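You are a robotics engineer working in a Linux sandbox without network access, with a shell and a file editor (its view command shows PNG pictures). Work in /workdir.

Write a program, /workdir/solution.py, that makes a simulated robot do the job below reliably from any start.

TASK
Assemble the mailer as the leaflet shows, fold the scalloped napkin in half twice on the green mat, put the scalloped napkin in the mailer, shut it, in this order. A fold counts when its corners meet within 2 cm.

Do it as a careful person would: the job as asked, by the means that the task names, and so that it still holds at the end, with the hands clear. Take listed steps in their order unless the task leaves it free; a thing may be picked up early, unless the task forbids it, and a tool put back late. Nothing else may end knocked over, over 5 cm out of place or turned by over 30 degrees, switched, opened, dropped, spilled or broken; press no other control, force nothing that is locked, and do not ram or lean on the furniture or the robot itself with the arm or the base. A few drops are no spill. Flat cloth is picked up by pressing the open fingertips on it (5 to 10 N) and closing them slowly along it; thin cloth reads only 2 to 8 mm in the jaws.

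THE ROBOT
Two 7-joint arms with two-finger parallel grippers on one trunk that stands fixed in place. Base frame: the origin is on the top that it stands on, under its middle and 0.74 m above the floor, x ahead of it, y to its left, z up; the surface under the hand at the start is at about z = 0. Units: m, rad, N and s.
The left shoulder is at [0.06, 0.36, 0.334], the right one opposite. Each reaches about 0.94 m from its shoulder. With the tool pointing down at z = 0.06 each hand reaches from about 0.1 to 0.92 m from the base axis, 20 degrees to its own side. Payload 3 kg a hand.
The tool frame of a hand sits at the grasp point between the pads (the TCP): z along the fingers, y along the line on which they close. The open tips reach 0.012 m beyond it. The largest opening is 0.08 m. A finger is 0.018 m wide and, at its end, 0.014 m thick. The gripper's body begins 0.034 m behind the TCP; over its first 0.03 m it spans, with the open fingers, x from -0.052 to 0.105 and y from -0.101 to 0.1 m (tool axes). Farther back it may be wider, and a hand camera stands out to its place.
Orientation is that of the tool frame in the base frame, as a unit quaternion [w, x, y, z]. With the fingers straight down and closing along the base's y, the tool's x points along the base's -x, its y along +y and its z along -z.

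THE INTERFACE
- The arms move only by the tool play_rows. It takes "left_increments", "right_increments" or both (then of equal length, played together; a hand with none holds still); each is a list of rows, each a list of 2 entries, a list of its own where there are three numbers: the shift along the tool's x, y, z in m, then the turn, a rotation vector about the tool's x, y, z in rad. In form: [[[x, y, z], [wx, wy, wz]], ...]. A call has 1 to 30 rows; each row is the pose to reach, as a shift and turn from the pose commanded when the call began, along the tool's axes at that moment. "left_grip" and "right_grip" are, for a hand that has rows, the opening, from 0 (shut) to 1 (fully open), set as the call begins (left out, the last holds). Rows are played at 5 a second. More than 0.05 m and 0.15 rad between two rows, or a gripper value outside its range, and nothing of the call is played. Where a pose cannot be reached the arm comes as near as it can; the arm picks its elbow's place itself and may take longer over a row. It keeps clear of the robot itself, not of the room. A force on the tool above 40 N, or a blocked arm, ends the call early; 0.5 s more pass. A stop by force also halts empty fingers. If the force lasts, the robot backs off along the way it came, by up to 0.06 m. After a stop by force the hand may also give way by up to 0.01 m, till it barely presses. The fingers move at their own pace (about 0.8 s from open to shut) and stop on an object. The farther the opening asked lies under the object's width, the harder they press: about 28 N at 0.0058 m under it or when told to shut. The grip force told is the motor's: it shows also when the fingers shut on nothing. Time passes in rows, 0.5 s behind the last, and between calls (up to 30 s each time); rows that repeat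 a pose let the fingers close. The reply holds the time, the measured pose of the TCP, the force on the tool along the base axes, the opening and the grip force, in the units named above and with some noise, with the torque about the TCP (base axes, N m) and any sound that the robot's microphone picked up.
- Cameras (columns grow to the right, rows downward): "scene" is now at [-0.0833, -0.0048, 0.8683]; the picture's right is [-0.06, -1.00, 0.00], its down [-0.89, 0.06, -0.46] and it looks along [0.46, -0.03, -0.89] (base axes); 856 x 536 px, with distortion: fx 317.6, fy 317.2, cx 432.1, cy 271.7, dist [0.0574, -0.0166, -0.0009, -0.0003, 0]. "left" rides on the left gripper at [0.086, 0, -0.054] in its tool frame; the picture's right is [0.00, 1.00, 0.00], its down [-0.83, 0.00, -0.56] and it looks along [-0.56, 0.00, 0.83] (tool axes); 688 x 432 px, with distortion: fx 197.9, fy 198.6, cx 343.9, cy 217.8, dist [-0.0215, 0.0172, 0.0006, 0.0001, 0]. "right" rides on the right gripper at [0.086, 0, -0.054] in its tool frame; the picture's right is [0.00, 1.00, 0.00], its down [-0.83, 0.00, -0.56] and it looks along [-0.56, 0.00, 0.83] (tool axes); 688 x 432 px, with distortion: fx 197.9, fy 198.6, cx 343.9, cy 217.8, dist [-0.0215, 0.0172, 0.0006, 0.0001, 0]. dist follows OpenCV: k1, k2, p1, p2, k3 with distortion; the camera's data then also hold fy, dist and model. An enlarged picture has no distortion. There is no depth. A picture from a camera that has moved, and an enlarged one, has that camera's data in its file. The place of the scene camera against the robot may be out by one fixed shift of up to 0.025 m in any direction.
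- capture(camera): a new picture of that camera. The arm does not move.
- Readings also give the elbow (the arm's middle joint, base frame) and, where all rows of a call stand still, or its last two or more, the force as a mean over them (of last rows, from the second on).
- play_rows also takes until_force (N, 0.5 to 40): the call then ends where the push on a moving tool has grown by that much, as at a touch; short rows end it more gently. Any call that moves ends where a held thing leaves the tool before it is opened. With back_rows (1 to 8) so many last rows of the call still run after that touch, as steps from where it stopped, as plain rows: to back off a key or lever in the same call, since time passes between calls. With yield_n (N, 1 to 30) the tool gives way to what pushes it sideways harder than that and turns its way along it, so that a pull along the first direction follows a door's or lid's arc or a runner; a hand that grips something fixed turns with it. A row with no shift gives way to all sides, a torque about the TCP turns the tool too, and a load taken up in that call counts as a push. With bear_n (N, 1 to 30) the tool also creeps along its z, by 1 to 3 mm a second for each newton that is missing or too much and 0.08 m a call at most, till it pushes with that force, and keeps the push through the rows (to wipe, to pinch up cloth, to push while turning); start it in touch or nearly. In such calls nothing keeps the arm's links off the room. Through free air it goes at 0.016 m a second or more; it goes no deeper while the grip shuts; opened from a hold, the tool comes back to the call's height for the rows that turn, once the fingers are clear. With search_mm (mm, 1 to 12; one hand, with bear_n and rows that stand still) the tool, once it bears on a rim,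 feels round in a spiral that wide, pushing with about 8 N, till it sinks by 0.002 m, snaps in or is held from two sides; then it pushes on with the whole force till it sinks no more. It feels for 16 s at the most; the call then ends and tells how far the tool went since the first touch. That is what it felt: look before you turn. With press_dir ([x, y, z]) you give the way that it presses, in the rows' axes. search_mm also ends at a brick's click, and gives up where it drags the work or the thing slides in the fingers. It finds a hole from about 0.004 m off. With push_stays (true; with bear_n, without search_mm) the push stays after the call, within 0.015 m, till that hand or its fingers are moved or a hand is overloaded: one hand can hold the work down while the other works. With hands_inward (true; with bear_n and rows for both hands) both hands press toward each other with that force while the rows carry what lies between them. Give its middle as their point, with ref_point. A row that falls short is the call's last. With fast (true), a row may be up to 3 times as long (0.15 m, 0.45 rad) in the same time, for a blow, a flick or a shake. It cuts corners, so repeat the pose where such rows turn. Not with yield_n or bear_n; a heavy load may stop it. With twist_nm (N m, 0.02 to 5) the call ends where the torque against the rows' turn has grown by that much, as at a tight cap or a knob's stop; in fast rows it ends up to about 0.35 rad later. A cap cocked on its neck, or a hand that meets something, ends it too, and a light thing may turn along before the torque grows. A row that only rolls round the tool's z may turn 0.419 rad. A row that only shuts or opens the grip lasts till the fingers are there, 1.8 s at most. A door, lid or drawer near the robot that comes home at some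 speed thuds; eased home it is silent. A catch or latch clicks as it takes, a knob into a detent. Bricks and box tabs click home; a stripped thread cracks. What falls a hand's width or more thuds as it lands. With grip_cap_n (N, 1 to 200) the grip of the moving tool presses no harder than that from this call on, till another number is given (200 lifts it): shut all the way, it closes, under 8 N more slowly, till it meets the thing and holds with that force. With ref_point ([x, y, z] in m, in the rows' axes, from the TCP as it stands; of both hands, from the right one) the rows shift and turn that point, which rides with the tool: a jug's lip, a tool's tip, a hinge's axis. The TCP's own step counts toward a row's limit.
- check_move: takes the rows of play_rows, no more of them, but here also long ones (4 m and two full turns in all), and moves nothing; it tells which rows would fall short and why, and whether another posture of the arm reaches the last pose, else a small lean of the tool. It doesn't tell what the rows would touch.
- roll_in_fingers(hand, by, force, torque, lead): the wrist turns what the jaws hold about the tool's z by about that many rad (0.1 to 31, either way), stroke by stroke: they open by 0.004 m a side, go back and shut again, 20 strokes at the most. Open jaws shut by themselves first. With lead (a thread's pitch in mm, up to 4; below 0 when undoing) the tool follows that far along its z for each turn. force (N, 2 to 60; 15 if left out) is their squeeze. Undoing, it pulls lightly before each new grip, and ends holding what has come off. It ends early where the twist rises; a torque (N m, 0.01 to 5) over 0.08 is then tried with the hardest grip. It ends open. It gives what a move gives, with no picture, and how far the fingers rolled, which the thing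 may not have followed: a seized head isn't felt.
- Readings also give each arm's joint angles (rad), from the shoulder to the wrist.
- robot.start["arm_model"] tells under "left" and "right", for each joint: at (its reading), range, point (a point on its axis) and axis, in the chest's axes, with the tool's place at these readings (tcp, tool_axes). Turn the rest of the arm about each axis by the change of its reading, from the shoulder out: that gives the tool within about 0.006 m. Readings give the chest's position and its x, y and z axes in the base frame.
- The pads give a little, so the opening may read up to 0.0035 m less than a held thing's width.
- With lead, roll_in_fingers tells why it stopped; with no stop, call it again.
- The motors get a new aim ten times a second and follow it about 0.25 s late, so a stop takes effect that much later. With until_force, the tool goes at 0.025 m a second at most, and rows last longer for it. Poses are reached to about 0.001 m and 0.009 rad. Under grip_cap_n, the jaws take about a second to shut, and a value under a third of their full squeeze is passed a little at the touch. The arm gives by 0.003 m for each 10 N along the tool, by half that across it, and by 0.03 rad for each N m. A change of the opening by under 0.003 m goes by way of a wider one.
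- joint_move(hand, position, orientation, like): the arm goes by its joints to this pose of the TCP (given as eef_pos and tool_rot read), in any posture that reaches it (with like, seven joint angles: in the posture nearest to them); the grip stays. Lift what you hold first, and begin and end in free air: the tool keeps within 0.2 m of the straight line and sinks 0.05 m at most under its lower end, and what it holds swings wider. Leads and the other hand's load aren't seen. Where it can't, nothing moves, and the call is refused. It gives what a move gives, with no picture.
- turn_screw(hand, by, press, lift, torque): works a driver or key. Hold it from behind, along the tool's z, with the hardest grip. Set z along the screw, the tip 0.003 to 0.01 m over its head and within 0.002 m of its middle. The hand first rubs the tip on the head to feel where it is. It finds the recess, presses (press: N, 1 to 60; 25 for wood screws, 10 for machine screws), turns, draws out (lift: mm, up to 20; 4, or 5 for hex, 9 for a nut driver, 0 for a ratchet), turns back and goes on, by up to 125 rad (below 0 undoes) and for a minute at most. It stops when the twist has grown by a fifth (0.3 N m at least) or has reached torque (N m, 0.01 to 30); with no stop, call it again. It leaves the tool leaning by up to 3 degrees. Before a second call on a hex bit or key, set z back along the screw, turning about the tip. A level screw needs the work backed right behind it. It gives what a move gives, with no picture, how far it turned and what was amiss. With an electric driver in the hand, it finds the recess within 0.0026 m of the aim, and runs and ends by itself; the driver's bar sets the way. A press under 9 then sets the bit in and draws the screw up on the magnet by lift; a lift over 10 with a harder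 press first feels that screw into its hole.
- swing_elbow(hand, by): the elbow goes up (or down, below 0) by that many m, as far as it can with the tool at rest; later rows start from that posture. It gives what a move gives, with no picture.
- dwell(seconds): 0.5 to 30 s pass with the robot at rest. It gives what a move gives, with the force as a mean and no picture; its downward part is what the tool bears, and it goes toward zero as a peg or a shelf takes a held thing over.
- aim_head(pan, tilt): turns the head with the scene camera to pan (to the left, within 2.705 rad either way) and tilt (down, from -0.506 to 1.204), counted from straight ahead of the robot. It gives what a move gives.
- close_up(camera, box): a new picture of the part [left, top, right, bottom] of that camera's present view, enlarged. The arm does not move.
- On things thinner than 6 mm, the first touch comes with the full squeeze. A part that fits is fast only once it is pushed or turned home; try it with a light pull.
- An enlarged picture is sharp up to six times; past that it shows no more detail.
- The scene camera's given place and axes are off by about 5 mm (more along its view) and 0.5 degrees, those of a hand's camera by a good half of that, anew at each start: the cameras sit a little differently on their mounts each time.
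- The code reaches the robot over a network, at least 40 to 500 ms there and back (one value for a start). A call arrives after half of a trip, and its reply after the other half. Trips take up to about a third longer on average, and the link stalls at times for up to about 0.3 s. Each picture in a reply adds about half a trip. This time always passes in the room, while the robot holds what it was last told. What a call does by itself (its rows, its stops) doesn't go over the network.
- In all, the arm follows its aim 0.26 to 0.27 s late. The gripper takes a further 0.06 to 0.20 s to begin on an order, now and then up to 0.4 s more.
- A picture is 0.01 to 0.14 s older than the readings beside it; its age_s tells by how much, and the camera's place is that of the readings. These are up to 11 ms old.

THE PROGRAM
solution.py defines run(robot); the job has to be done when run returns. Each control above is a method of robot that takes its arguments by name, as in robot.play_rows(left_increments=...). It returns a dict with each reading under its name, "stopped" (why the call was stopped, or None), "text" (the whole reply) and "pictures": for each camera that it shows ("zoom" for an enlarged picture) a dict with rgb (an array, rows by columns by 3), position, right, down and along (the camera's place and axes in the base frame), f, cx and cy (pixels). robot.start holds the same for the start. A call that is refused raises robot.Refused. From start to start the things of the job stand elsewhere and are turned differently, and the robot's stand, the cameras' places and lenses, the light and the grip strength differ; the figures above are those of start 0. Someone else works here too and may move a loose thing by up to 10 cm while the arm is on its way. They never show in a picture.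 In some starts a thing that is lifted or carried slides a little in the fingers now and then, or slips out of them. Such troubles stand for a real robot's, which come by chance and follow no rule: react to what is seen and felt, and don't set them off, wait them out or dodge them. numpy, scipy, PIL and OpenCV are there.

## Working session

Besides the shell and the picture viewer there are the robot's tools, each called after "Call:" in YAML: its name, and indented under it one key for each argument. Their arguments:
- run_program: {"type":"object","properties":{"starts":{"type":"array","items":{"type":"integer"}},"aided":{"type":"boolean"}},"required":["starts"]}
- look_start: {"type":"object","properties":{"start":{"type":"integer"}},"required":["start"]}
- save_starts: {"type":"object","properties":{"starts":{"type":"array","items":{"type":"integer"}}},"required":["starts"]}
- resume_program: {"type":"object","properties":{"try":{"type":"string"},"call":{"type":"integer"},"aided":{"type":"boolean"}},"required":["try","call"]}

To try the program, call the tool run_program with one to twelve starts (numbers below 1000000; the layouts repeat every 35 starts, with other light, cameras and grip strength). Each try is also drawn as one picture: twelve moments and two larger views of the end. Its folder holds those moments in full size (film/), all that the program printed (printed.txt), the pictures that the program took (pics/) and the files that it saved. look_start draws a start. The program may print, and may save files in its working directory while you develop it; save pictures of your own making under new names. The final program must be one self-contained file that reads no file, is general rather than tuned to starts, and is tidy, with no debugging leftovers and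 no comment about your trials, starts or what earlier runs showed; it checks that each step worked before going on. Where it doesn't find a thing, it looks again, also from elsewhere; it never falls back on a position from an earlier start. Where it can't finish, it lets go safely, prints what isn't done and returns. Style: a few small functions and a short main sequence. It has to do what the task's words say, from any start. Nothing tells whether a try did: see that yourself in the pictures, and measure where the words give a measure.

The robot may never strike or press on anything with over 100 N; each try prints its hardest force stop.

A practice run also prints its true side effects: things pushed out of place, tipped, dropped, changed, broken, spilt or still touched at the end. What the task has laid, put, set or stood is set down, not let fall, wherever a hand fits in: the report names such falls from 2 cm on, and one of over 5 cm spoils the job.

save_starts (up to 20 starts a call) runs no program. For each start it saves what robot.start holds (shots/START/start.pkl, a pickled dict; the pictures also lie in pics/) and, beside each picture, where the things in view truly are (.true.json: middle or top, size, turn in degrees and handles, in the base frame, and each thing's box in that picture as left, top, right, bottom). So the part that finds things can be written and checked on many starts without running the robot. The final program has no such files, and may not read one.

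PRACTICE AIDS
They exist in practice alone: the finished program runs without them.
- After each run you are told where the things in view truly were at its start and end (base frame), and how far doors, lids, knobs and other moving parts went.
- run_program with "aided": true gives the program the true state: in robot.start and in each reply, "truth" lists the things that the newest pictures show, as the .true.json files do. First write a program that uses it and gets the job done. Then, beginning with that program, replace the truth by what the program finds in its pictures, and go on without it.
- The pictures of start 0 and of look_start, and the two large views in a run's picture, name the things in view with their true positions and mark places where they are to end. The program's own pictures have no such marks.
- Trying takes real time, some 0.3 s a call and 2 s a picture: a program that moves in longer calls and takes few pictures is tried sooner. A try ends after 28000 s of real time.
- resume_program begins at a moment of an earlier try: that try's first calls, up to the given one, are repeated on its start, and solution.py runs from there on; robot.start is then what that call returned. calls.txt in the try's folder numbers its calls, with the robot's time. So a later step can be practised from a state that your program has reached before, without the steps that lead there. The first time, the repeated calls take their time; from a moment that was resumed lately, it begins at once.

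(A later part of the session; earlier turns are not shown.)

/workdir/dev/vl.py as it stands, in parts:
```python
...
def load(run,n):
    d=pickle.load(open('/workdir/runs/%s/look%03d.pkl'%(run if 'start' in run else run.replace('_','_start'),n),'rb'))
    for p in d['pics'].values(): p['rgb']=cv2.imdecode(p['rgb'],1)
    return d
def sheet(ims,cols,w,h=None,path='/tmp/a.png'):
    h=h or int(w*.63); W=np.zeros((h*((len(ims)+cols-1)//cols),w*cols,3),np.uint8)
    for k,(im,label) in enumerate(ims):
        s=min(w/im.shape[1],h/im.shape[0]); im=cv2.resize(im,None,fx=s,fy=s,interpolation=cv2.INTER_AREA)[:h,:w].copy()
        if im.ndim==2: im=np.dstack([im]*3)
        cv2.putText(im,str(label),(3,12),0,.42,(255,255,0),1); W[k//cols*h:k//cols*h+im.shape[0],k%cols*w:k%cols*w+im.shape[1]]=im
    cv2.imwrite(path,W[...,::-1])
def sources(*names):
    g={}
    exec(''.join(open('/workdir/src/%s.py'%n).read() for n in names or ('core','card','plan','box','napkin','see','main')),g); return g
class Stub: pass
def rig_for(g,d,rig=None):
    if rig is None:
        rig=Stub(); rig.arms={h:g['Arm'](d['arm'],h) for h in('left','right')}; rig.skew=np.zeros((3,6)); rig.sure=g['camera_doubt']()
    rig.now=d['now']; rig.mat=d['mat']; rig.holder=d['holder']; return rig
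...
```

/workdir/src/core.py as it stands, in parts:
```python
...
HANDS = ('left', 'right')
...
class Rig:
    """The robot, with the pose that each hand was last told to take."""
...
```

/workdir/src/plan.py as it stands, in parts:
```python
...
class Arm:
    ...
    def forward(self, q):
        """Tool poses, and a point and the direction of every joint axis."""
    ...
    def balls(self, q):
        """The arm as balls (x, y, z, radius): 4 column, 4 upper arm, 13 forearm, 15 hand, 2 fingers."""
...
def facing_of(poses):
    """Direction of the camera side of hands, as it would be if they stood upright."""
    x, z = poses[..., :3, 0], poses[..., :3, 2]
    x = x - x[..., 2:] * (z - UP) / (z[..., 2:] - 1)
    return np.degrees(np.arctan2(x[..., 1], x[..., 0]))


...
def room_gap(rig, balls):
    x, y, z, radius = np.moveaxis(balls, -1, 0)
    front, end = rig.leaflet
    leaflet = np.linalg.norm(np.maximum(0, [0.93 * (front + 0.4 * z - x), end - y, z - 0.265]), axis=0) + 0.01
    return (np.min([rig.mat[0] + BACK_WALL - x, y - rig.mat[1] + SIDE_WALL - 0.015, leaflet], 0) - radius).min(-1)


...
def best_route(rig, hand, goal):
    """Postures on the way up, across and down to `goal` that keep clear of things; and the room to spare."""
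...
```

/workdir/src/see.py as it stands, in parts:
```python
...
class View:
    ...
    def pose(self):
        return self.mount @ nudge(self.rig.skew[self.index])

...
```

```bash
cd /workdir; cat > /tmp/q.py <<'E'
import sys; sys.path.insert(0,'/workdir/dev')
from vl import *
for run in sorted(glob.glob('/workdir/runs/06[23]_start*')):
    last={}
    for f in sorted(glob.glob(run+'/look*.pkl')):
        d=pickle.load(open(f,'rb'))
        for k,t in d['T'].items():
            if k.startswith('mailer') and 'leaflet' not in k: continue
            c=np.array(t.get('centre',t.get('top')))
            if k in last and np.linalg.norm(c-last[k])>.004 and not ('napkin' in k and d['n']>440): print(run[-12:],f[-7:-4],d['n'],d['step'],d['where'],k,last[k],c,t.get('yaw'))
            last[k]=c
E
python3 /tmp/q.py; grep -h "moved" runs/062_start*/log.txt runs/063_start*/log.txt | awk '{gsub("mm","",$4); if($4>15)print}' | cut -c1-100 | head -30
```

```text
/062_start22 042 521 pack fold_and_pack mailer leaflet [0.637 0.284 0.133] [0.632 0.32  0.133] -92.0
s/063_start6 011 94 gait place_blank mailer leaflet [0.599 0.01  0.133] [0.6   0.015 0.133] -90.0
s/063_start6 018 198 raise_front_wall place_blank mailer leaflet [0.6   0.015 0.133] [0.601 0.019 0.133] -90.0
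s/063_start6 020 214 raise_front_wall place_blank mailer leaflet [0.601 0.019 0.133] [0.602 0.025 0.133] -90.0
s/063_start6 032 325 raise_back_wall move_box mailer leaflet [0.602 0.026 0.133] [0.605 0.097 0.151] -85.0
s/063_start6 034 346 raise_back_wall move_box mailer leaflet [0.605 0.097 0.151] [0.588 0.128 0.133] -86.0
look 11 moved 3 0.3deg
look 13 moved 2 0.1deg
look 14 moved 9 0.9deg
look 7 moved 5 0.2deg
look 11 moved 2 0.0deg
look 13 moved 9 0.4deg
look 14 moved 3 1.2deg
look 20 moved 2 0.1deg
look 23 moved 2 0.3deg
look 24 moved 7 0.8deg
look 25 moved 4 0.2deg
look 27 moved 2 0.0deg
look 30 moved 2 0.4deg
look 31 moved 2 0.3deg M=(488,-231,2,270,0)
look 32 moved 2 0.2deg
look 33 moved 3 0.2deg
look 35 moved 2 0.3deg
look 42 moved 2 0.3deg M=(371,-172,2,280,0)
look 45 moved 2 0.3deg
look 7 moved 25 2.4deg
look 11 moved 2 0.0deg
look 7 moved 78 26.5deg
look 11 moved 3 0.0deg
look 13 moved 2 0.4deg
look 11 moved 20 1.6deg
look 13 moved 20 1.4deg
look 15 moved 20 1.4deg
look 13 moved 6 0.2deg
look 14 moved 4 0.2deg
look 16 moved 6 0.2deg
```

```bash
cd /workdir; grep -n "^#4[5-9][0-9]\|^#5[0-2]\|route\|==" runs/062_start22/log.txt | tail -75 | cut -c1-150; sed -n 450,525p runs/062_start22/calls.txt | cut -c1-120 | grep joint_move
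```

```text
330:== fold_wing ('right', 1, 38) [0.056] None []
344:== fold_wing ('right', -1, 45) [-0.087  0.04 ] ('left', -1) [(0.45, -0.44, 215), (0.43, -0.38, 150)]
350:== fold_wing ('right', -1, 38) [0.058] None []
374:== fold_tuck ('right', -1, 15, 180) [0.034] None []
388:== pack -1 [-0.025  0.04 ] ('left', -1) [(0.45, -0.45, 190), (0.46, -0.41, 230)]
403:== pack -1 [0.041] None []
404:#453 804s let_go:3  M=(458,-130,2,230,0) L[0,0,3] w2.9 
405:#454 806s release:1  M=(459,-130,2,230,0) L[0,0,1] w29.8 
406:#455 808s release:2  
407:#456 810s stand_clear:10  
408:#457 813s stand_clear:10  
409:#458 814s stand_clear:10  
411:#463 820s fold_by_ridge:5  
412:#464 822s fold_by_ridge:5  R[0,0,0] w28.3 
413:#465 825s fold_by_ridge:5  
414:#466 827s fold_by_ridge:5  L[0,-1,-1] w27.7 
415:#467 828s pinch:3  R[0,0,0] w28.3 
416:#468 830s pinch:7  R[-1,0,6] w28.3 
417:#469 836s pinch:7  R[0,0,5] w1.9 
418:#470 838s pinch:8  R[0,1,2] w1.9 
419:#471 839s pinch:13  
420:#472 840s pinch:3  L[0,0,1] w27.7 
421:#473 842s pinch:10  L[0,0,0] w1.7 
422:#474 844s pinch:13  
423:#475 847s fold_by_ridge:9  
424:#476 853s lay:2  R[0,0,2] w1.9 
425:#477 854s lay:4  L[0,-1,0] w13.6 R[1,0,0] w14.1 
426:#478 856s lay:6  
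427:#479 859s stand_clear:10  R[2,0,-1] w14.1 
428:#480 861s stand_clear:10  
429:#481 863s stand_clear:10  
430:#482 865s stand_clear:10  
431:#483 867s stand_clear:10  
432:#484 868s stand_clear:10  
433:#486 870s fold_over:7  L[0,0,0] w43.8 
434:#487 873s fold_over:7  
435:#488 874s fold_over:7  L[-1,-1,0] w43.8 
436:#489 876s pinch:3  L[-1,1,1] w43.8 
437:#490 878s pinch:7  L[-1,-1,1] w43.5 stopped in row 4 (left hand): the force on the tool passed its limit at 40 N (the readings
438:#491 879s pinch:13  
439:#492 880s pinch:3  L[-1,0,2] w43.7 
440:#493 882s pinch:7  L[-1,0,2] w43.7 stopped in row 4 (left hand): the force on the tool passed its limit at 40 N (the readings
441:#494 884s pinch:13  
442:#495 885s pinch:3  L[0,0,1] w43.8 
443:#496 887s pinch:10  L[2,0,-1] w1.6 
444:#497 888s pinch:13  
445:#498 893s fold_over:9  
446:#499 895s fold_over:12  L[-1,0,0] w39.7 
447:#500 898s fold_over:13  
448:#501 899s fold_over:15  
449:#502 901s stand_clear:10  
450:#503 904s stand_clear:10  
451:#504 905s stand_clear:10  
452:#506 907s pick_napkin:3  R[0,-1,0] w43.8 
453:#507 910s pick_napkin:3  
454:#508 912s pick_napkin:3  R[-1,0,0] w43.8 
455:#509 914s pinch:3  R[0,0,2] w43.8 
456:#510 915s pinch:7  R[-1,-2,7] w44.1 
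457:#511 918s pinch:7  R[0,-2,6] w2.7 
458:#512 919s pinch:8  R[0,-1,3] w2.7 
459:#513 920s pinch:13  
460:#514 923s pick_napkin:5  
461:#515 926s lay_in_box:3  
462:#516 928s lay_in_box:3  
463:#517 934s lay:2  
464:#518 936s lay:4  R[1,0,0] w13.6 
465:#519 938s lay:6  
466:#520 939s lay_in_box:5  
468:== shut_lid (66, 52) [-0.083  0.04 ] ('left', -1) [(0.37, -0.35, 280)]
469:#525 945s stand_clear:10  
470:#526 948s stand_clear:10  
471:#527 949s stand_clear:10  
472:#528 952s approach:11  
473:#529 953s approach:11  
480:== shut_lid (66, 52) [0.04] None []
457 813.1 s joint_move
463 819.7 s joint_move
465 825.3 s joint_move
480 861.2 s joint_move
483 867.2 s joint_move
487 872.8 s joint_move
503 904.1 s joint_move
507 910.1 s joint_move
515 926.4 s joint_move
```

```bash
cd /workdir; cat > /tmp/q.py <<'E'
import sys; sys.path.insert(0,'/workdir/dev')
from vl import *
for f in ['look041.pkl','nap_open_462.pkl','nap_half_485.pkl','nap_quarter_505.pkl','look042.pkl']:
    d=pickle.load(open('/workdir/runs/062_start22/'+f,'rb')); t=d['T']['mailer leaflet']; print(f,t['centre'],t['n'],t['yaw'])
E
python3 /tmp/q.py; ls runs/062_start22/film; cat runs/062_start22/printed.txt | tail; python3 dev/m.py 2>&1 | head -5; cat dev/m.py
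```

```text
look041.pkl [0.637, 0.284, 0.133] 17 -89.0
nap_open_462.pkl [0.637, 0.284, 0.133] 17 -89.0
nap_half_485.pkl [0.632, 0.32, 0.133] 482 -92.0
nap_quarter_505.pkl [0.632, 0.32, 0.133] 502 -92.0
look042.pkl [0.632, 0.32, 0.133] 514 -92.0
00_0s.png
01_35s.png
02_73s.png
03_120s.png
04_170s.png
05_238s.png
06_344s.png
07_476s.png
08_624s.png
09_775s.png
10_910s.png
11_1060s.png
raise the front wall: a move was stopped: stopped in row 4 (left hand): the force on the tool passed its limit at 40 N (the readings are from after the stop); the commanded pose is now the measured one
raise the front wall: a move was stopped: stopped in row 2 (right hand): the arm was blocked (forearm on the other arm); the commanded pose is now the measured one
raise_front_[50,74,96] raise_back_w[131] crease_back_[176] fold_ears[216] fold_ears[257] close_side[288] close_side[333] fold_wing[373] fold_wing[403] fold_tuck[420] 
#485 half [[94,120,4],[91,-125,4],[94,-127,5],[93,118,5]] span 247
#505 quarter [[128,25,4],[90,-115,4],[104,-114,4],[84,-115,12]] span 147
#524 packed [[112,-508,4],[94,-293,54],[155,-437,4],[126,-416,4]] span 221
shut_lid[548] 
stops #63 walk_edge_up:17 #65 walk_edge_up:17 #77 hold_down:2 #86 walk_edge_up:16 #87 walk_edge_up:16 #273 fold_ear:19 #490 pinch:7 #493 pinch:7
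Traceback (most recent call last):
  File "/workdir/dev/m.py", line 7, in <module>
    if a[0].startswith('r'):
       ~^^^
IndexError: list index out of range
import sys,glob,re,os
from PIL import Image,ImageDraw
# m.py [rNN[_start]] cols width pattern... -> /tmp/a.png
a=sys.argv[1:]
runs=sorted(glob.glob('/workdir/runs/*'),key=lambda d:int(os.path.basename(d).split('_')[0]))
ds=runs[-1:]
if a[0].startswith('r'):
    n,*st=a[0][1:].split('_'); ds=[r for r in runs if int(os.path.basename(r).split('_')[0])==int(n) and (not st or r.split('start')[-1] in st)]; a=a[1:]
cols,w=int(a[0]),int(a[1]); fs=[]
for d in ds:
  for p in a[2:]:
    p,*sl=p.split('@'); f=sorted(glob.glob(f'{d}/{p}' if '/' in p or p.endswith('.png') else f'{d}/pics/*{p}*.png'))
    fs+=eval('f[%s]'%sl[0]) if sl else f
ims=[Image.open(f).convert('RGB') for f in fs]
ims=[i.resize((w,int(i.height*w/i.width)),Image.LANCZOS) for i in ims]
h=max(i.height for i in ims); W=Image.new('RGB',(cols*w,h*((len(ims)+cols-1)//cols)))
for k,(i,f) in enumerate(zip(ims,fs)):
    i=i.point(lambda v:255*(v/255)**0.75); ImageDraw.Draw(i).text((3,3),f.split('start')[-1].split('/')[0]+' '+os.path.basename(f),fill=(255,255,0)); W.paste(i,((k%cols)*w,(k//cols)*h))
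W.save('/tmp/a.png'); print(ds[0],len(fs))
```

```bash
cd /workdir; python3 dev/m.py r62_22 4 400 'film/*.png'; grep "==" runs/062_start22/log.txt | cut -c1-140
```

```text
/workdir/runs/062_start22 12
== raise_back_wall () [-0.212  0.04 ] ('left', -1) [(0.4, -0.41, 210)]
== raise_back_wall () [0.047] None []
== crease_back_wall ('right', 1, 18) [0.007 0.04 ] ('right', 1) [(0.46, -0.32, 170)]
== crease_back_wall ('right', 1, 18) [0.038] None []
== fold_ears ('right', 1) [-0.017  0.04 ] ('right', 1) [(0.43, -0.38, 270)]
== fold_ears ('right', 1) [0.039] None []
== fold_ears ('left', -1) [-0.017  0.04 ] ('left', -1) [(0.43, -0.38, 300)]
== fold_ears ('left', -1) [0.04] None []
== close_side ('left', -1) [-0.002  0.028] ('right', 1) [(0.4, -0.41, 280)]
== close_side ('left', -1) [0.028] None []
== close_side ('right', 1) [0.026 0.035] ('right', 1) [(0.4, -0.38, 280)]
== close_side ('right', 1) [0.035] None []
== fold_wing ('right', 1, 38) [-0.038  0.04 ] ('left', -1) [(0.46, -0.38, 280)]
== fold_wing ('right', 1, 38) [0.056] None []
== fold_wing ('right', -1, 45) [-0.087  0.04 ] ('left', -1) [(0.45, -0.44, 215), (0.43, -0.38, 150)]
== fold_wing ('right', -1, 38) [0.058] None []
== fold_tuck ('right', -1, 15, 180) [0.034] None []
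== pack -1 [-0.025  0.04 ] ('left', -1) [(0.45, -0.45, 190), (0.46, -0.41, 230)]
== pack -1 [0.041] None []
== shut_lid (66, 52) [-0.083  0.04 ] ('left', -1) [(0.37, -0.35, 280)]
== shut_lid (66, 52) [0.04] None []
```

View /tmp/a.png

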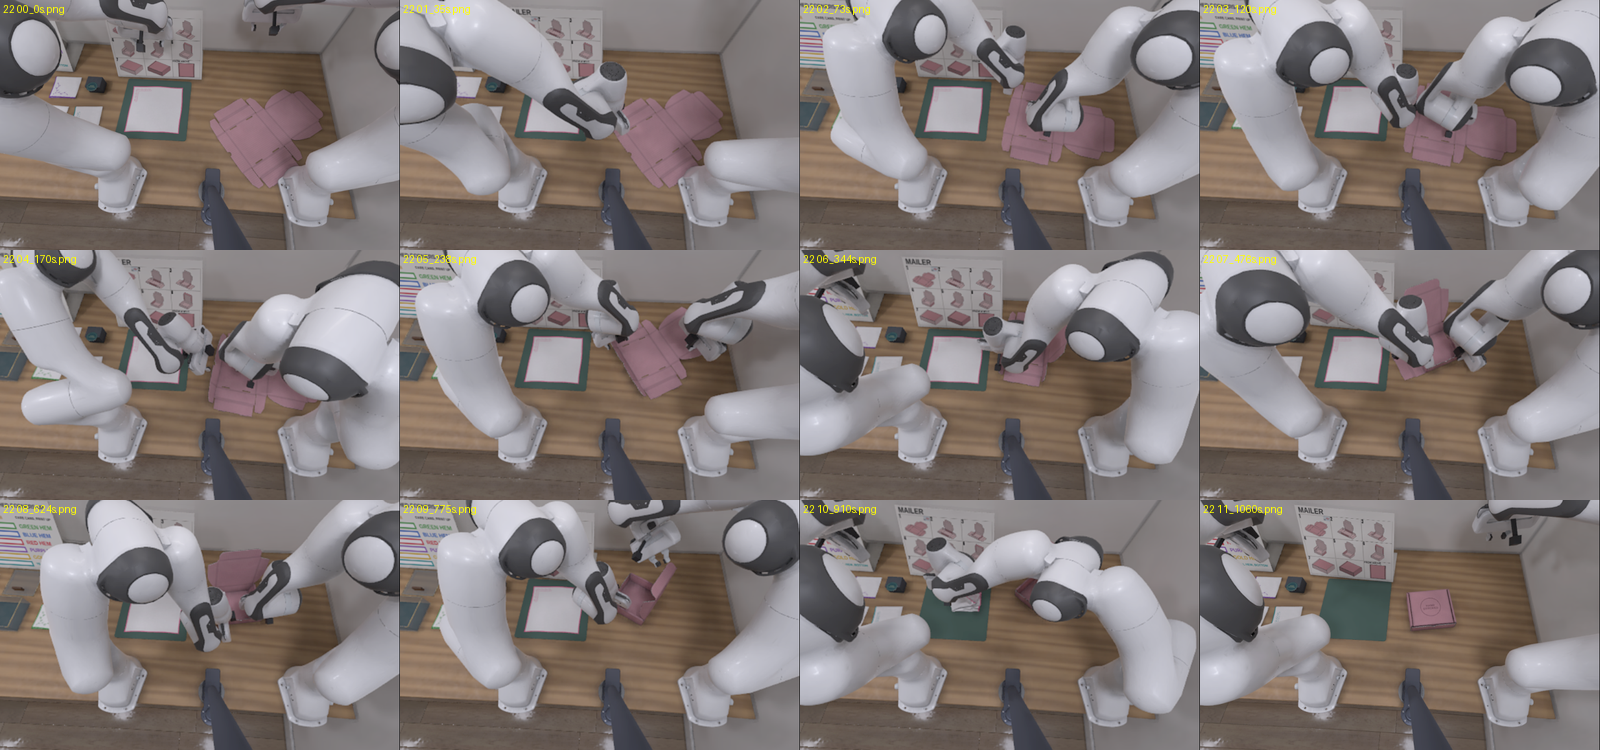

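```bash
cd /workdir; cat > /tmp/q.py <<'E'
import sys; sys.path.insert(0,'/workdir/dev')
from vl import *
ims=[]
for n in range(12,24):
    d=load('062_22',n); ims.append((np.uint8(255*(d['pics']['scene']['rgb']/255)**.7),'%d t%.0f %s %s'%(n,d['now']['clock'],d['where'],d['step'])))
sheet(ims,4,380,300)
E
python3 /tmp/q.py; awk '/^#1[5-9][0-9] |^#20[0-9] |look|==|route/' runs/062_start22/log.txt | awk '/^#150 /{p=1} /^#209 /{p=0} p' | cut -c1-130
```

```text
#150 243s stand_clear:10  
#151 244s stand_clear:10  
#152 250s approach:11  
#153 251s approach:11  
   look 17 moved 8mm 0.9deg 
#157 254s take_front_wall:7  R[0,-1,0] w80.1 
#158 255s take_front_wall:8  
#159 257s take_front_wall:10  R[0,0,0] w59.6 
#160 258s take_front_wall:11  M=(409,-146,3,211,1) R[-1,0,0] w29.8 
#161 260s take_front_wall:12  M=(401,-139,2,209,0) F=84 R[2,1,7] w2.8 
#162 264s slide_box:2  M=(456,-41,2,170,0) R[-1,-2,3] w2.8 
   look 18 moved 4mm 0.4deg 
== crease_back_wall ('right', 1, 18) [0.038] None []
#166 267s let_go:3  R[-1,-1,4] w2.8 
#167 270s release:1  M=(456,-48,2,171,0) F=48 R[0,-1,-1] w79.7 
#168 271s release:2  
#169 273s stand_clear:10  
#170 276s stand_clear:10  
#171 277s stand_clear:10  
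#172 282s approach:11  
#173 283s approach:11  
   look 19 moved 7mm 1.1deg 
#177 287s hold_down:1  L[1,1,0] w80.0 
#178 288s hold_down:2  
#179 290s hold_down:2  ro=0 L[-3,6,22] w80.0 
#180 292s crease_back_wall:3  L[-4,6,21] w80.0 R[0,0,0] w49.7 
#181 295s crease_back_wall:3  L[-3,6,22] w80.0 
#182 296s crease_back_wall:3  L[-3,6,22] w80.0 R[1,1,1] w49.7 
#183 303s crease_back_wall:4  B=119 L=9 L[-4,5,21] w80.0 R[-1,-1,1] w49.6 
#184 305s crease_back_wall:4  B=136 L=16 rb=-2 L[-3,5,21] w80.0 R[-1,0,2] w49.6 
#185 310s crease_back_wall:5  B=138 L=14 rb=-4 L[-4,4,21] w80.0 R[0,1,2] w49.6 
#186 315s crease_back_wall:6  B=76 L=3 rb=-1 L[-1,4,20] w80.0 
#187 316s let_up:1  
#188 317s let_up:2  
   look 20 moved 0mm 0.1deg 
== fold_ears ('right', 1) [-0.017  0.04 ] ('right', 1) [(0.43, -0.38, 270)]
#192 326s stand_clear:10  
#193 327s stand_clear:10  
#194 329s approach:11  
#195 334s approach:11  
#196 336s approach:11  
   look 21 moved 0mm 0.0deg 
#200 340s take_front_wall:7  R[1,1,0] w79.7 
#201 341s take_front_wall:8  
#202 343s take_front_wall:10  R[0,-1,1] w59.9 
#203 344s take_front_wall:11  M=(455,-61,2,172,0) B=74 R[0,-1,0] w29.7 
#204 346s take_front_wall:12  M=(456,-47,2,171,0) F=84 B=72 R[1,0,6] w3.0 
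#205 351s slide_box:2  M=(432,-103,2,270,0) B=70 R[-1,1,5] w3.0 
   look 22 moved 4mm 0.2deg 
== fold_ears ('right', 1) [0.039] None []
```

View /tmp/a.png

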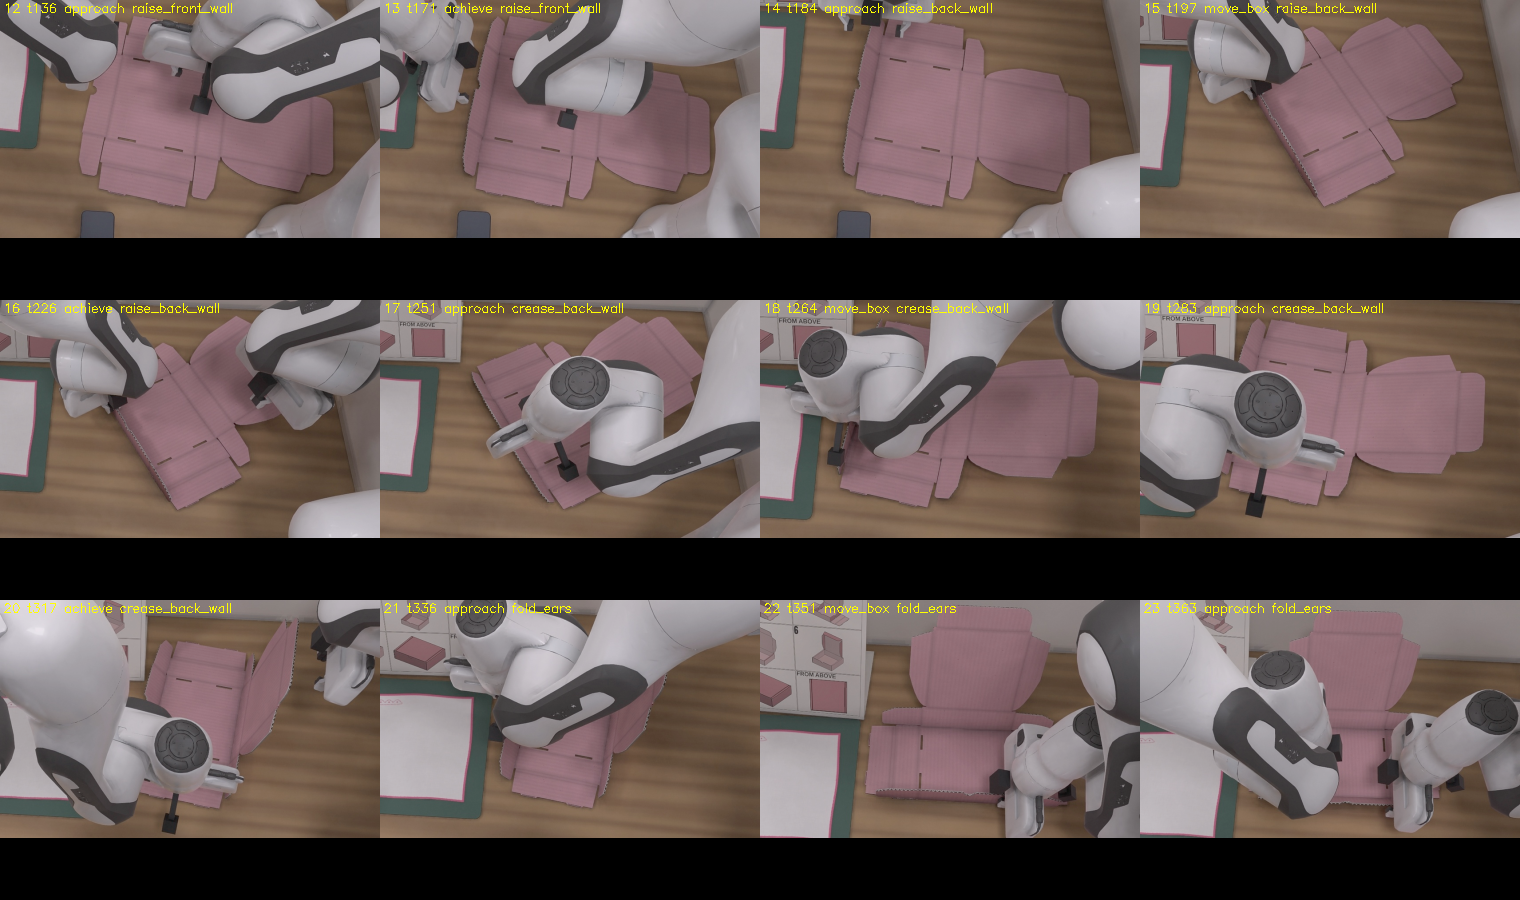

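```bash
cd /workdir; cat > /tmp/q.py <<'E'
import sys; sys.path.insert(0,'/workdir/dev')
from vl import *
g=sources(); globals().update(g); np.set_printoptions(precision=3,suppress=True,linewidth=200)
d=load('062_22',20); e=load('062_22',21); rig=rig_for(g,d); rig.box,rig.folds=d['truth'][0],{**d['guess'][1],**d['truth'][1]}; rig.leaflet=(.637-.097,.284-.215); rig.swing={'left':0,'right':0}
rig.now=dict(d['now']); rig.now['left_joint angles']=e['now']['left_joint angles']
rig.aim={h:Rig.pose(rig,h) for h in HANDS}; r2=Stub(); r2.now=e['now']; goal=Rig.pose(r2,'right')
P,sp=best_route(rig,'right',goal); print(sp,rig.aim['right'][:3,3],goal[:3,3])
for a,b in zip(P,P[1:]):
    q=np.linspace(a,b,12); B=rig.arms['right'].balls(q); print(np.c_[rig.arms['right'].forward(q)[0][:,:3,3],facing_of(rig.arms['right'].forward(q)[0]),room_gap(rig,B[:,8:])])
print(P); print(d['now']['right_joint angles'],e['now']['right_joint angles'])
E
python3 /tmp/q.py; sed -n 192,197p runs/062_start22/calls.txt
```

```text
0.03285020250082016 [ 0.426 -0.242  0.223] [0.406 0.066 0.139]
[[   0.426   -0.242    0.32   -99.249    0.066]
 [   0.433   -0.221    0.313 -107.939    0.059]
 [   0.44    -0.198    0.305 -116.556    0.056]
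 [   0.446   -0.174    0.296 -125.088    0.058]
 [   0.45    -0.147    0.286 -133.521    0.064]
 [   0.452   -0.12     0.274 -141.84     0.074]
 [   0.452   -0.09     0.261 -150.029    0.088]
 [   0.449   -0.06     0.247 -158.072    0.106]
 [   0.443   -0.029    0.231 -165.952    0.126]
 [   0.434    0.003    0.215 -173.653    0.149]
 [   0.422    0.035    0.198  178.842    0.174]
 [   0.406    0.066    0.18   171.549    0.18 ]]
[[ 0.047 -0.549  0.168  2.66   0.402  0.976 -1.434]
 [ 1.05   0.214 -0.112  2.236 -0.39   0.691  1.39 ]]
[0.117, -0.36, 0.15, 2.782, 0.478, 0.67, -1.522] [1.038, 0.298, -0.108, 2.239, -0.426, 0.609, 1.436]
192 326.1 s joint_move
193 327.1 s play_rows
194 329.0 s play_rows
195 333.8 s joint_move
196 335.5 s play_rows
197 335.9 s close_up
```

```bash
cd /workdir; for r in runs/061_* runs/060_*; do echo "$r: $(grep -v '^DRAG\|^stops\|^drag' $r/printed.txt | cut -c1-150 | tr '\n' ' ' | sed 's/\[\[/\n   [[/g')"; done | cut -c1-260 | head -70
```

```text
runs/061_start0: variant ('T', 36, 14, 44, 9, 0, 44, 14) r-0/7 w35.4|r3/-1 w1.6|l-1/4 w36.0|l8/-1 w1.9| w 0.0019 0.0016 fold1 
   [[79,124,4],[86,-120,4],[99,-114,4],[74,129,4]] span 249 r0/4 w44.0|r3/3 w2.8| fold2 
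   [[91,-123,10],[87,-132,4],[102,-125,4],[86,-137,9]] span 21 r1/6 w44.1|r3/3 w2.1| laid 
   [[92,-102,13],[80,-101,4],[104,-107,12],[86,-119,19]] span 26 
runs/061_start1: variant ('Q', 30, 14, 44, 9, 0, 44, 20) STOP  row 4  r8/0 w30.4|STOP  row 4  r8/0 w30.4|r-2/3 w30.4|STOP  row 1  r8/1 w1.5|STOP  row 5  l8/-0 w1.7| w 0.0017 0.0015 fold1 
   [[92,123,4],[94,-122,4],[92,-123,5],[91,121,5]] span 246 r0/7 w43.8|r3/3 w6.0| fold2 
   [[94,-131,8],[95,-130,4],[96,-132,5],[89,-140,8]] span 12 r1/4 w44.3|r3/4 w2.4| laid 
   [[93,-102,10],[90,-109,4],[94,-108,4],[83,-106,7]] span 12 
runs/061_start12: variant ('Q', 40, 14, 44, 9, 0, 40, 14) r0/8 w40.0|r3/3 w2.4|STOP  row 4  l8/1 w0.0|STOP  row 2  l8/-0 w0.0|STOP  row 2  l8/-1 w1.6| w 0.0016 0.0024 fold1 
   [[100,113,4],[80,-131,4],[85,-120,5],[76,124,4]] span 255 r0/5 w44.5|r3/3 w2.8| fold2 
   [[94,-137,15],[83,-136,4],[87,-128,5],[69,-154,8]] span 32 r1/4 w39.6|r3/3 w5.9| laid 
   [[106,-110,9],[75,-99,4],[86,-110,12],[74,-134,13]] span 40 
runs/061_start2: variant ('T', 30, 14, 44, 10, 0, 40, 14) r0/6 w30.1|r3/2 w1.6|l-1/0 w30.3|STOP  row 5  l8/-0 w1.9| w 0.0019 0.0016 fold1 
   [[92,122,4],[93,-122,4],[91,-125,5],[89,120,5]] span 247 r0/6 w44.2|r3/2 w6.9| fold2 
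   [[139,-15,4],[95,-135,4],[94,-135,5],[75,-141,10]] span 141 
runs/061_start27: variant ('Q', 26, 14, 44, 10, 0, 50, 20) r-0/6 w26.2|r3/-0 w1.6|STOP  row 4  l8/-0 w1.4| w 0.0014 0.0016 fold1 
   [[96,119,4],[93,-126,4],[87,-130,5],[96,114,5]] span 249 r0/6 w44.2|r3/1 w5.5| fold2 
   [[84,-142,11],[94,-132,4],[93,-136,5],[81,-151,13]] span 25 r1/6 w50.6|r3/4 w2.5| laid 
   [[94,-118,14],[93,-104,4],[104,-110,7],[89,-125,16]] span 25 
runs/061_start3: variant ('Q', 36, 14, 44, 10, 0, 44, 20) r-0/5 w36.2|r3/1 w1.7|l8/-0 w1.8| w 0.0018 0.0017 fold1 
   [[83,117,4],[78,-128,4],[73,-142,5],[102,101,4]] span 259 r0/6 w44.3|r3/2 w2.7| fold2 
   [[61,-163,6],[81,-127,4],[79,-144,4],[83,-154,5]] span 41 r1/5 w43.6|r3/2 w6.5| laid 
   [[75,-131,4],[76,-81,4],[53,-116,4],[67,-115,4]] span 50 
runs/061_start4: variant ('D', 36, 14, 44, 9, 0, 40, 14) r0/9 w36.0|r3/-0 w1.6|l0/2 w35.3|l3/1 w2.1| w 0.0021 0.0016 fold1 
   [[66,130,4],[87,-113,4],[116,-101,6],[67,138,4]] span 252 r0/7 w43.9|r3/1 w2.6| fold2 
   [[97,-102,10],[87,-123,4],[117,-112,6],[101,-113,6]] span 32 r1/5 w40.6|r3/2 w2.5| laid 
   [[106,-75,9],[94,-102,4],[126,-94,6],[102,-101,5]] span 33 
runs/061_start9: variant ('D', 30, 14, 44, 9, 0, 44, 20) r0/11 w29.9|r3/0 w2.1|l-0/4 w30.3|l3/0 w6.1| w 0.0061 0.0021 fold1 
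   [[85,130,4],[97,-115,4],[98,-120,5],[93,125,4]] span 250 r0/7 w44.6|r3/2 w6.3| fold2 
   [[92,-121,8],[97,-127,4],[100,-134,5],[98,-124,8]] span 16 r1/7 w44.2|r3/3 w2.6| laid 
   [[94,-99,13],[77,-99,4],[91,-118,4],[95,-110,17]] span 25 
runs/060_start0: variant ('T', 36, 14, 40, 9, 0, 36, 14)      route spare left -0.002 [0.362  0.1607 0.0382] l-1/1 w35.8|l8/0 w2.0|r-2/1 w35.7|r8/1 w7.4| w 0.002 0.0074 fold1 
   [[79,126,4],[84,-118,4],[95,-125,4],[105,120,4]] span 252 r-1/4 w40.1|r8/0 w2.4| fold2 
   [[72,-129,14],[85,-124,4],[100,-131,4],[95,-139,8]] span 30 r-1/7 w36.4|r8/-0 w2.4| laid 
   [[79,-110,13],[94,-103,4],[106,-116,4],[98,-120,7]] span 29 
runs/060_start1: variant ('Q', 40, 30, 40, 9, 1, 36, 30)      route spare right 0.013 [ 0.3655 -0.0492  0.0382] l8/0 w1.6|STOP  row 2  r8/1 w40.0|r8/1 w1.6| w 0.0016 0.0016 fold1 
   [[98,129,4],[102,-116,4],[82,-118,5],[79,126,5]] span 248 r-1/2 w39.4|r8/-0 w2.1| fold2 
   [[97,-126,4],[103,-102,4],[86,-115,4],[76,-135,7]] span 43 r-1/6 w36.1|r8/0 w1.6|r-1/4 w35.8|r8/0 w2.1| laid 
   [[120,-76,6],[112,-62,4],[94,-87,4],[90,-107,9]] span 50 
runs/060_start14: variant ('T', 30, 20, 44, 10, 1, 50, 20) l-1/2 w30.3|l8/0 w1.6|r-2/3 w30.0|r8/-1 w1.4| w 0.0016 0.0014 fold1 
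   [[75,125,4],[80,-119,4],[100,-127,4],[101,118,4]] span 253 r-1/5 w43.9|r8/-0 w1.9| fold2 
   [[67,-104,20],[80,-107,4],[105,-107,4],[97,-125,5]] span 41 r-1/3 w50.1|r8/-1 w2.1| laid 
   [[75,-90,16],[81,-91,4],[99,-98,4],[94,-111,7]] span 30 
runs/060_start2: variant ('T', 40, 14, 44, 10, 2, 44, 14) l-1/-0 w39.9|l8/-0 w1.9|r-2/0 w39.7|r8/-1 w1.5| w 0.0019 0.0015 fold1 
   [[72,135,4],[98,-108,4],[93,-114,5],[71,129,5]] span 250 r-1/4 w43.8|r8/0 w2.1| fold2 
   [[130,26,4],[100,-108,4],[111,-106,4],[83,-105,12]] span 139 
runs/060_start20: variant ('T', 40, 20, 40, 9, 2, 36, 20) l-1/2 w40.0|STOP  row 3  l8/-1 w1.7|r-2/-0 w39.8|STOP  row 1  r8/-0 w1.7| w 0.0017 0.0017 fold1 
   [[87,122,4],[85,-122,4],[100,-114,4],[84,130,4]] span 252 r-1/5 w39.7|r8/0 w2.6| fold2 
   [[93,-121,12],[88,-128,4],[104,-118,4],[86,-136,11]] span 26 r-1/5 w36.5|r8/0 w2.5| laid 
   [[97,-105,10],[90,-108,4],[104,-105,5],[90,-119,10]] span 20 
runs/060_start3: variant ('Q', 36, 14, 44, 10, 0, 44, 30) l8/0 w2.0|r-2/6 w35.7|r8/-0 w2.0| w 0.002 0.002 fold1 
   [[78,126,4],[82,-119,4],[85,-125,5],[89,120,4]] span 251 r-1/3 w43.9|r8/0 w7.0| fold2 
   [[116,-1,4],[82,-120,4],[93,-119,4],[80,-127,7]] span 131 
runs/060_start4: variant ('T', 36, 30, 40, 9, 1, 30, 14) l-1/1 w36.1|l8/-0 w1.7|r-2/0 w35.7|r8/0 w1.5| w 0.0017 0.0015 fold1 
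   [[75,130,4],[77,-115,4],[79,-123,5],[94,121,4]] span 253 r-1/2 w40.1|r8/-0 w1.8|r-1/0 w40.1|r8/0 w3.2| fold2 
   [[72,-98,22],[74,-99,4],[100,-83,4],[80,-131,4]] span 52 r-1/6 w29.7|r8/0 w1.9| laid 
   [[106,-74,11],[76,-81,4],[55,-62,4],[45,-113,4]] span 73 
runs/060_start9: variant ('Q', 44, 20, 40, 9, 2, 30, 20) l8/0 w1.8|r-2/2 w43.9|r8/-1 w1.9| w 0.0018 0.0019 fold1 
   [[84,122,4],[84,-123,4],[79,-127,5],[83,117,5]] span 249 r-1/5 w39.9|r8/0 w2.9| fold2 
   [[83,-122,14],[85,-116,4],[84,-118,5],[76,-129,7]] span 16 r-1/7 w29.7|r8/-0 w6.2| laid 
   [[92,-96,6],[59,-80,4],[66,-105,4],[65,-123,5]] span 43 
```

```bash
cd /workdir; cat > /tmp/q.py <<'E'
import sys; sys.path.insert(0,'/workdir/dev')
from vl import *
ims=[]
for r in (8,12,22,24):
  for f in sorted(glob.glob('/workdir/runs/062_start%d/nap_*.pkl'%r),key=lambda f:f[-7:])[:3]:
    d=pickle.load(open(f,'rb')); im=cv2.imdecode(d['pic']['rgb'],1); ims.append((np.uint8(255*(im/255)**.8),f[-25:])); print(im.shape,d['pic']['f'],end=' ')
sheet(ims,6,300,290)
E
python3 /tmp/q.py
```

```text
(537, 856, 3) 1334.9 (537, 856, 3) 1334.9 (537, 856, 3) 1334.9 (537, 856, 3) 1310.4 (537, 856, 3) 1310.4 (537, 856, 3) 1310.4 (537, 856, 3) 1462.1 (537, 856, 3) 1462.1 (537, 856, 3) 1462.1 (537, 856, 3) 1181.0 (537, 856, 3) 1181.0 (537, 856, 3) 1181.0 
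```

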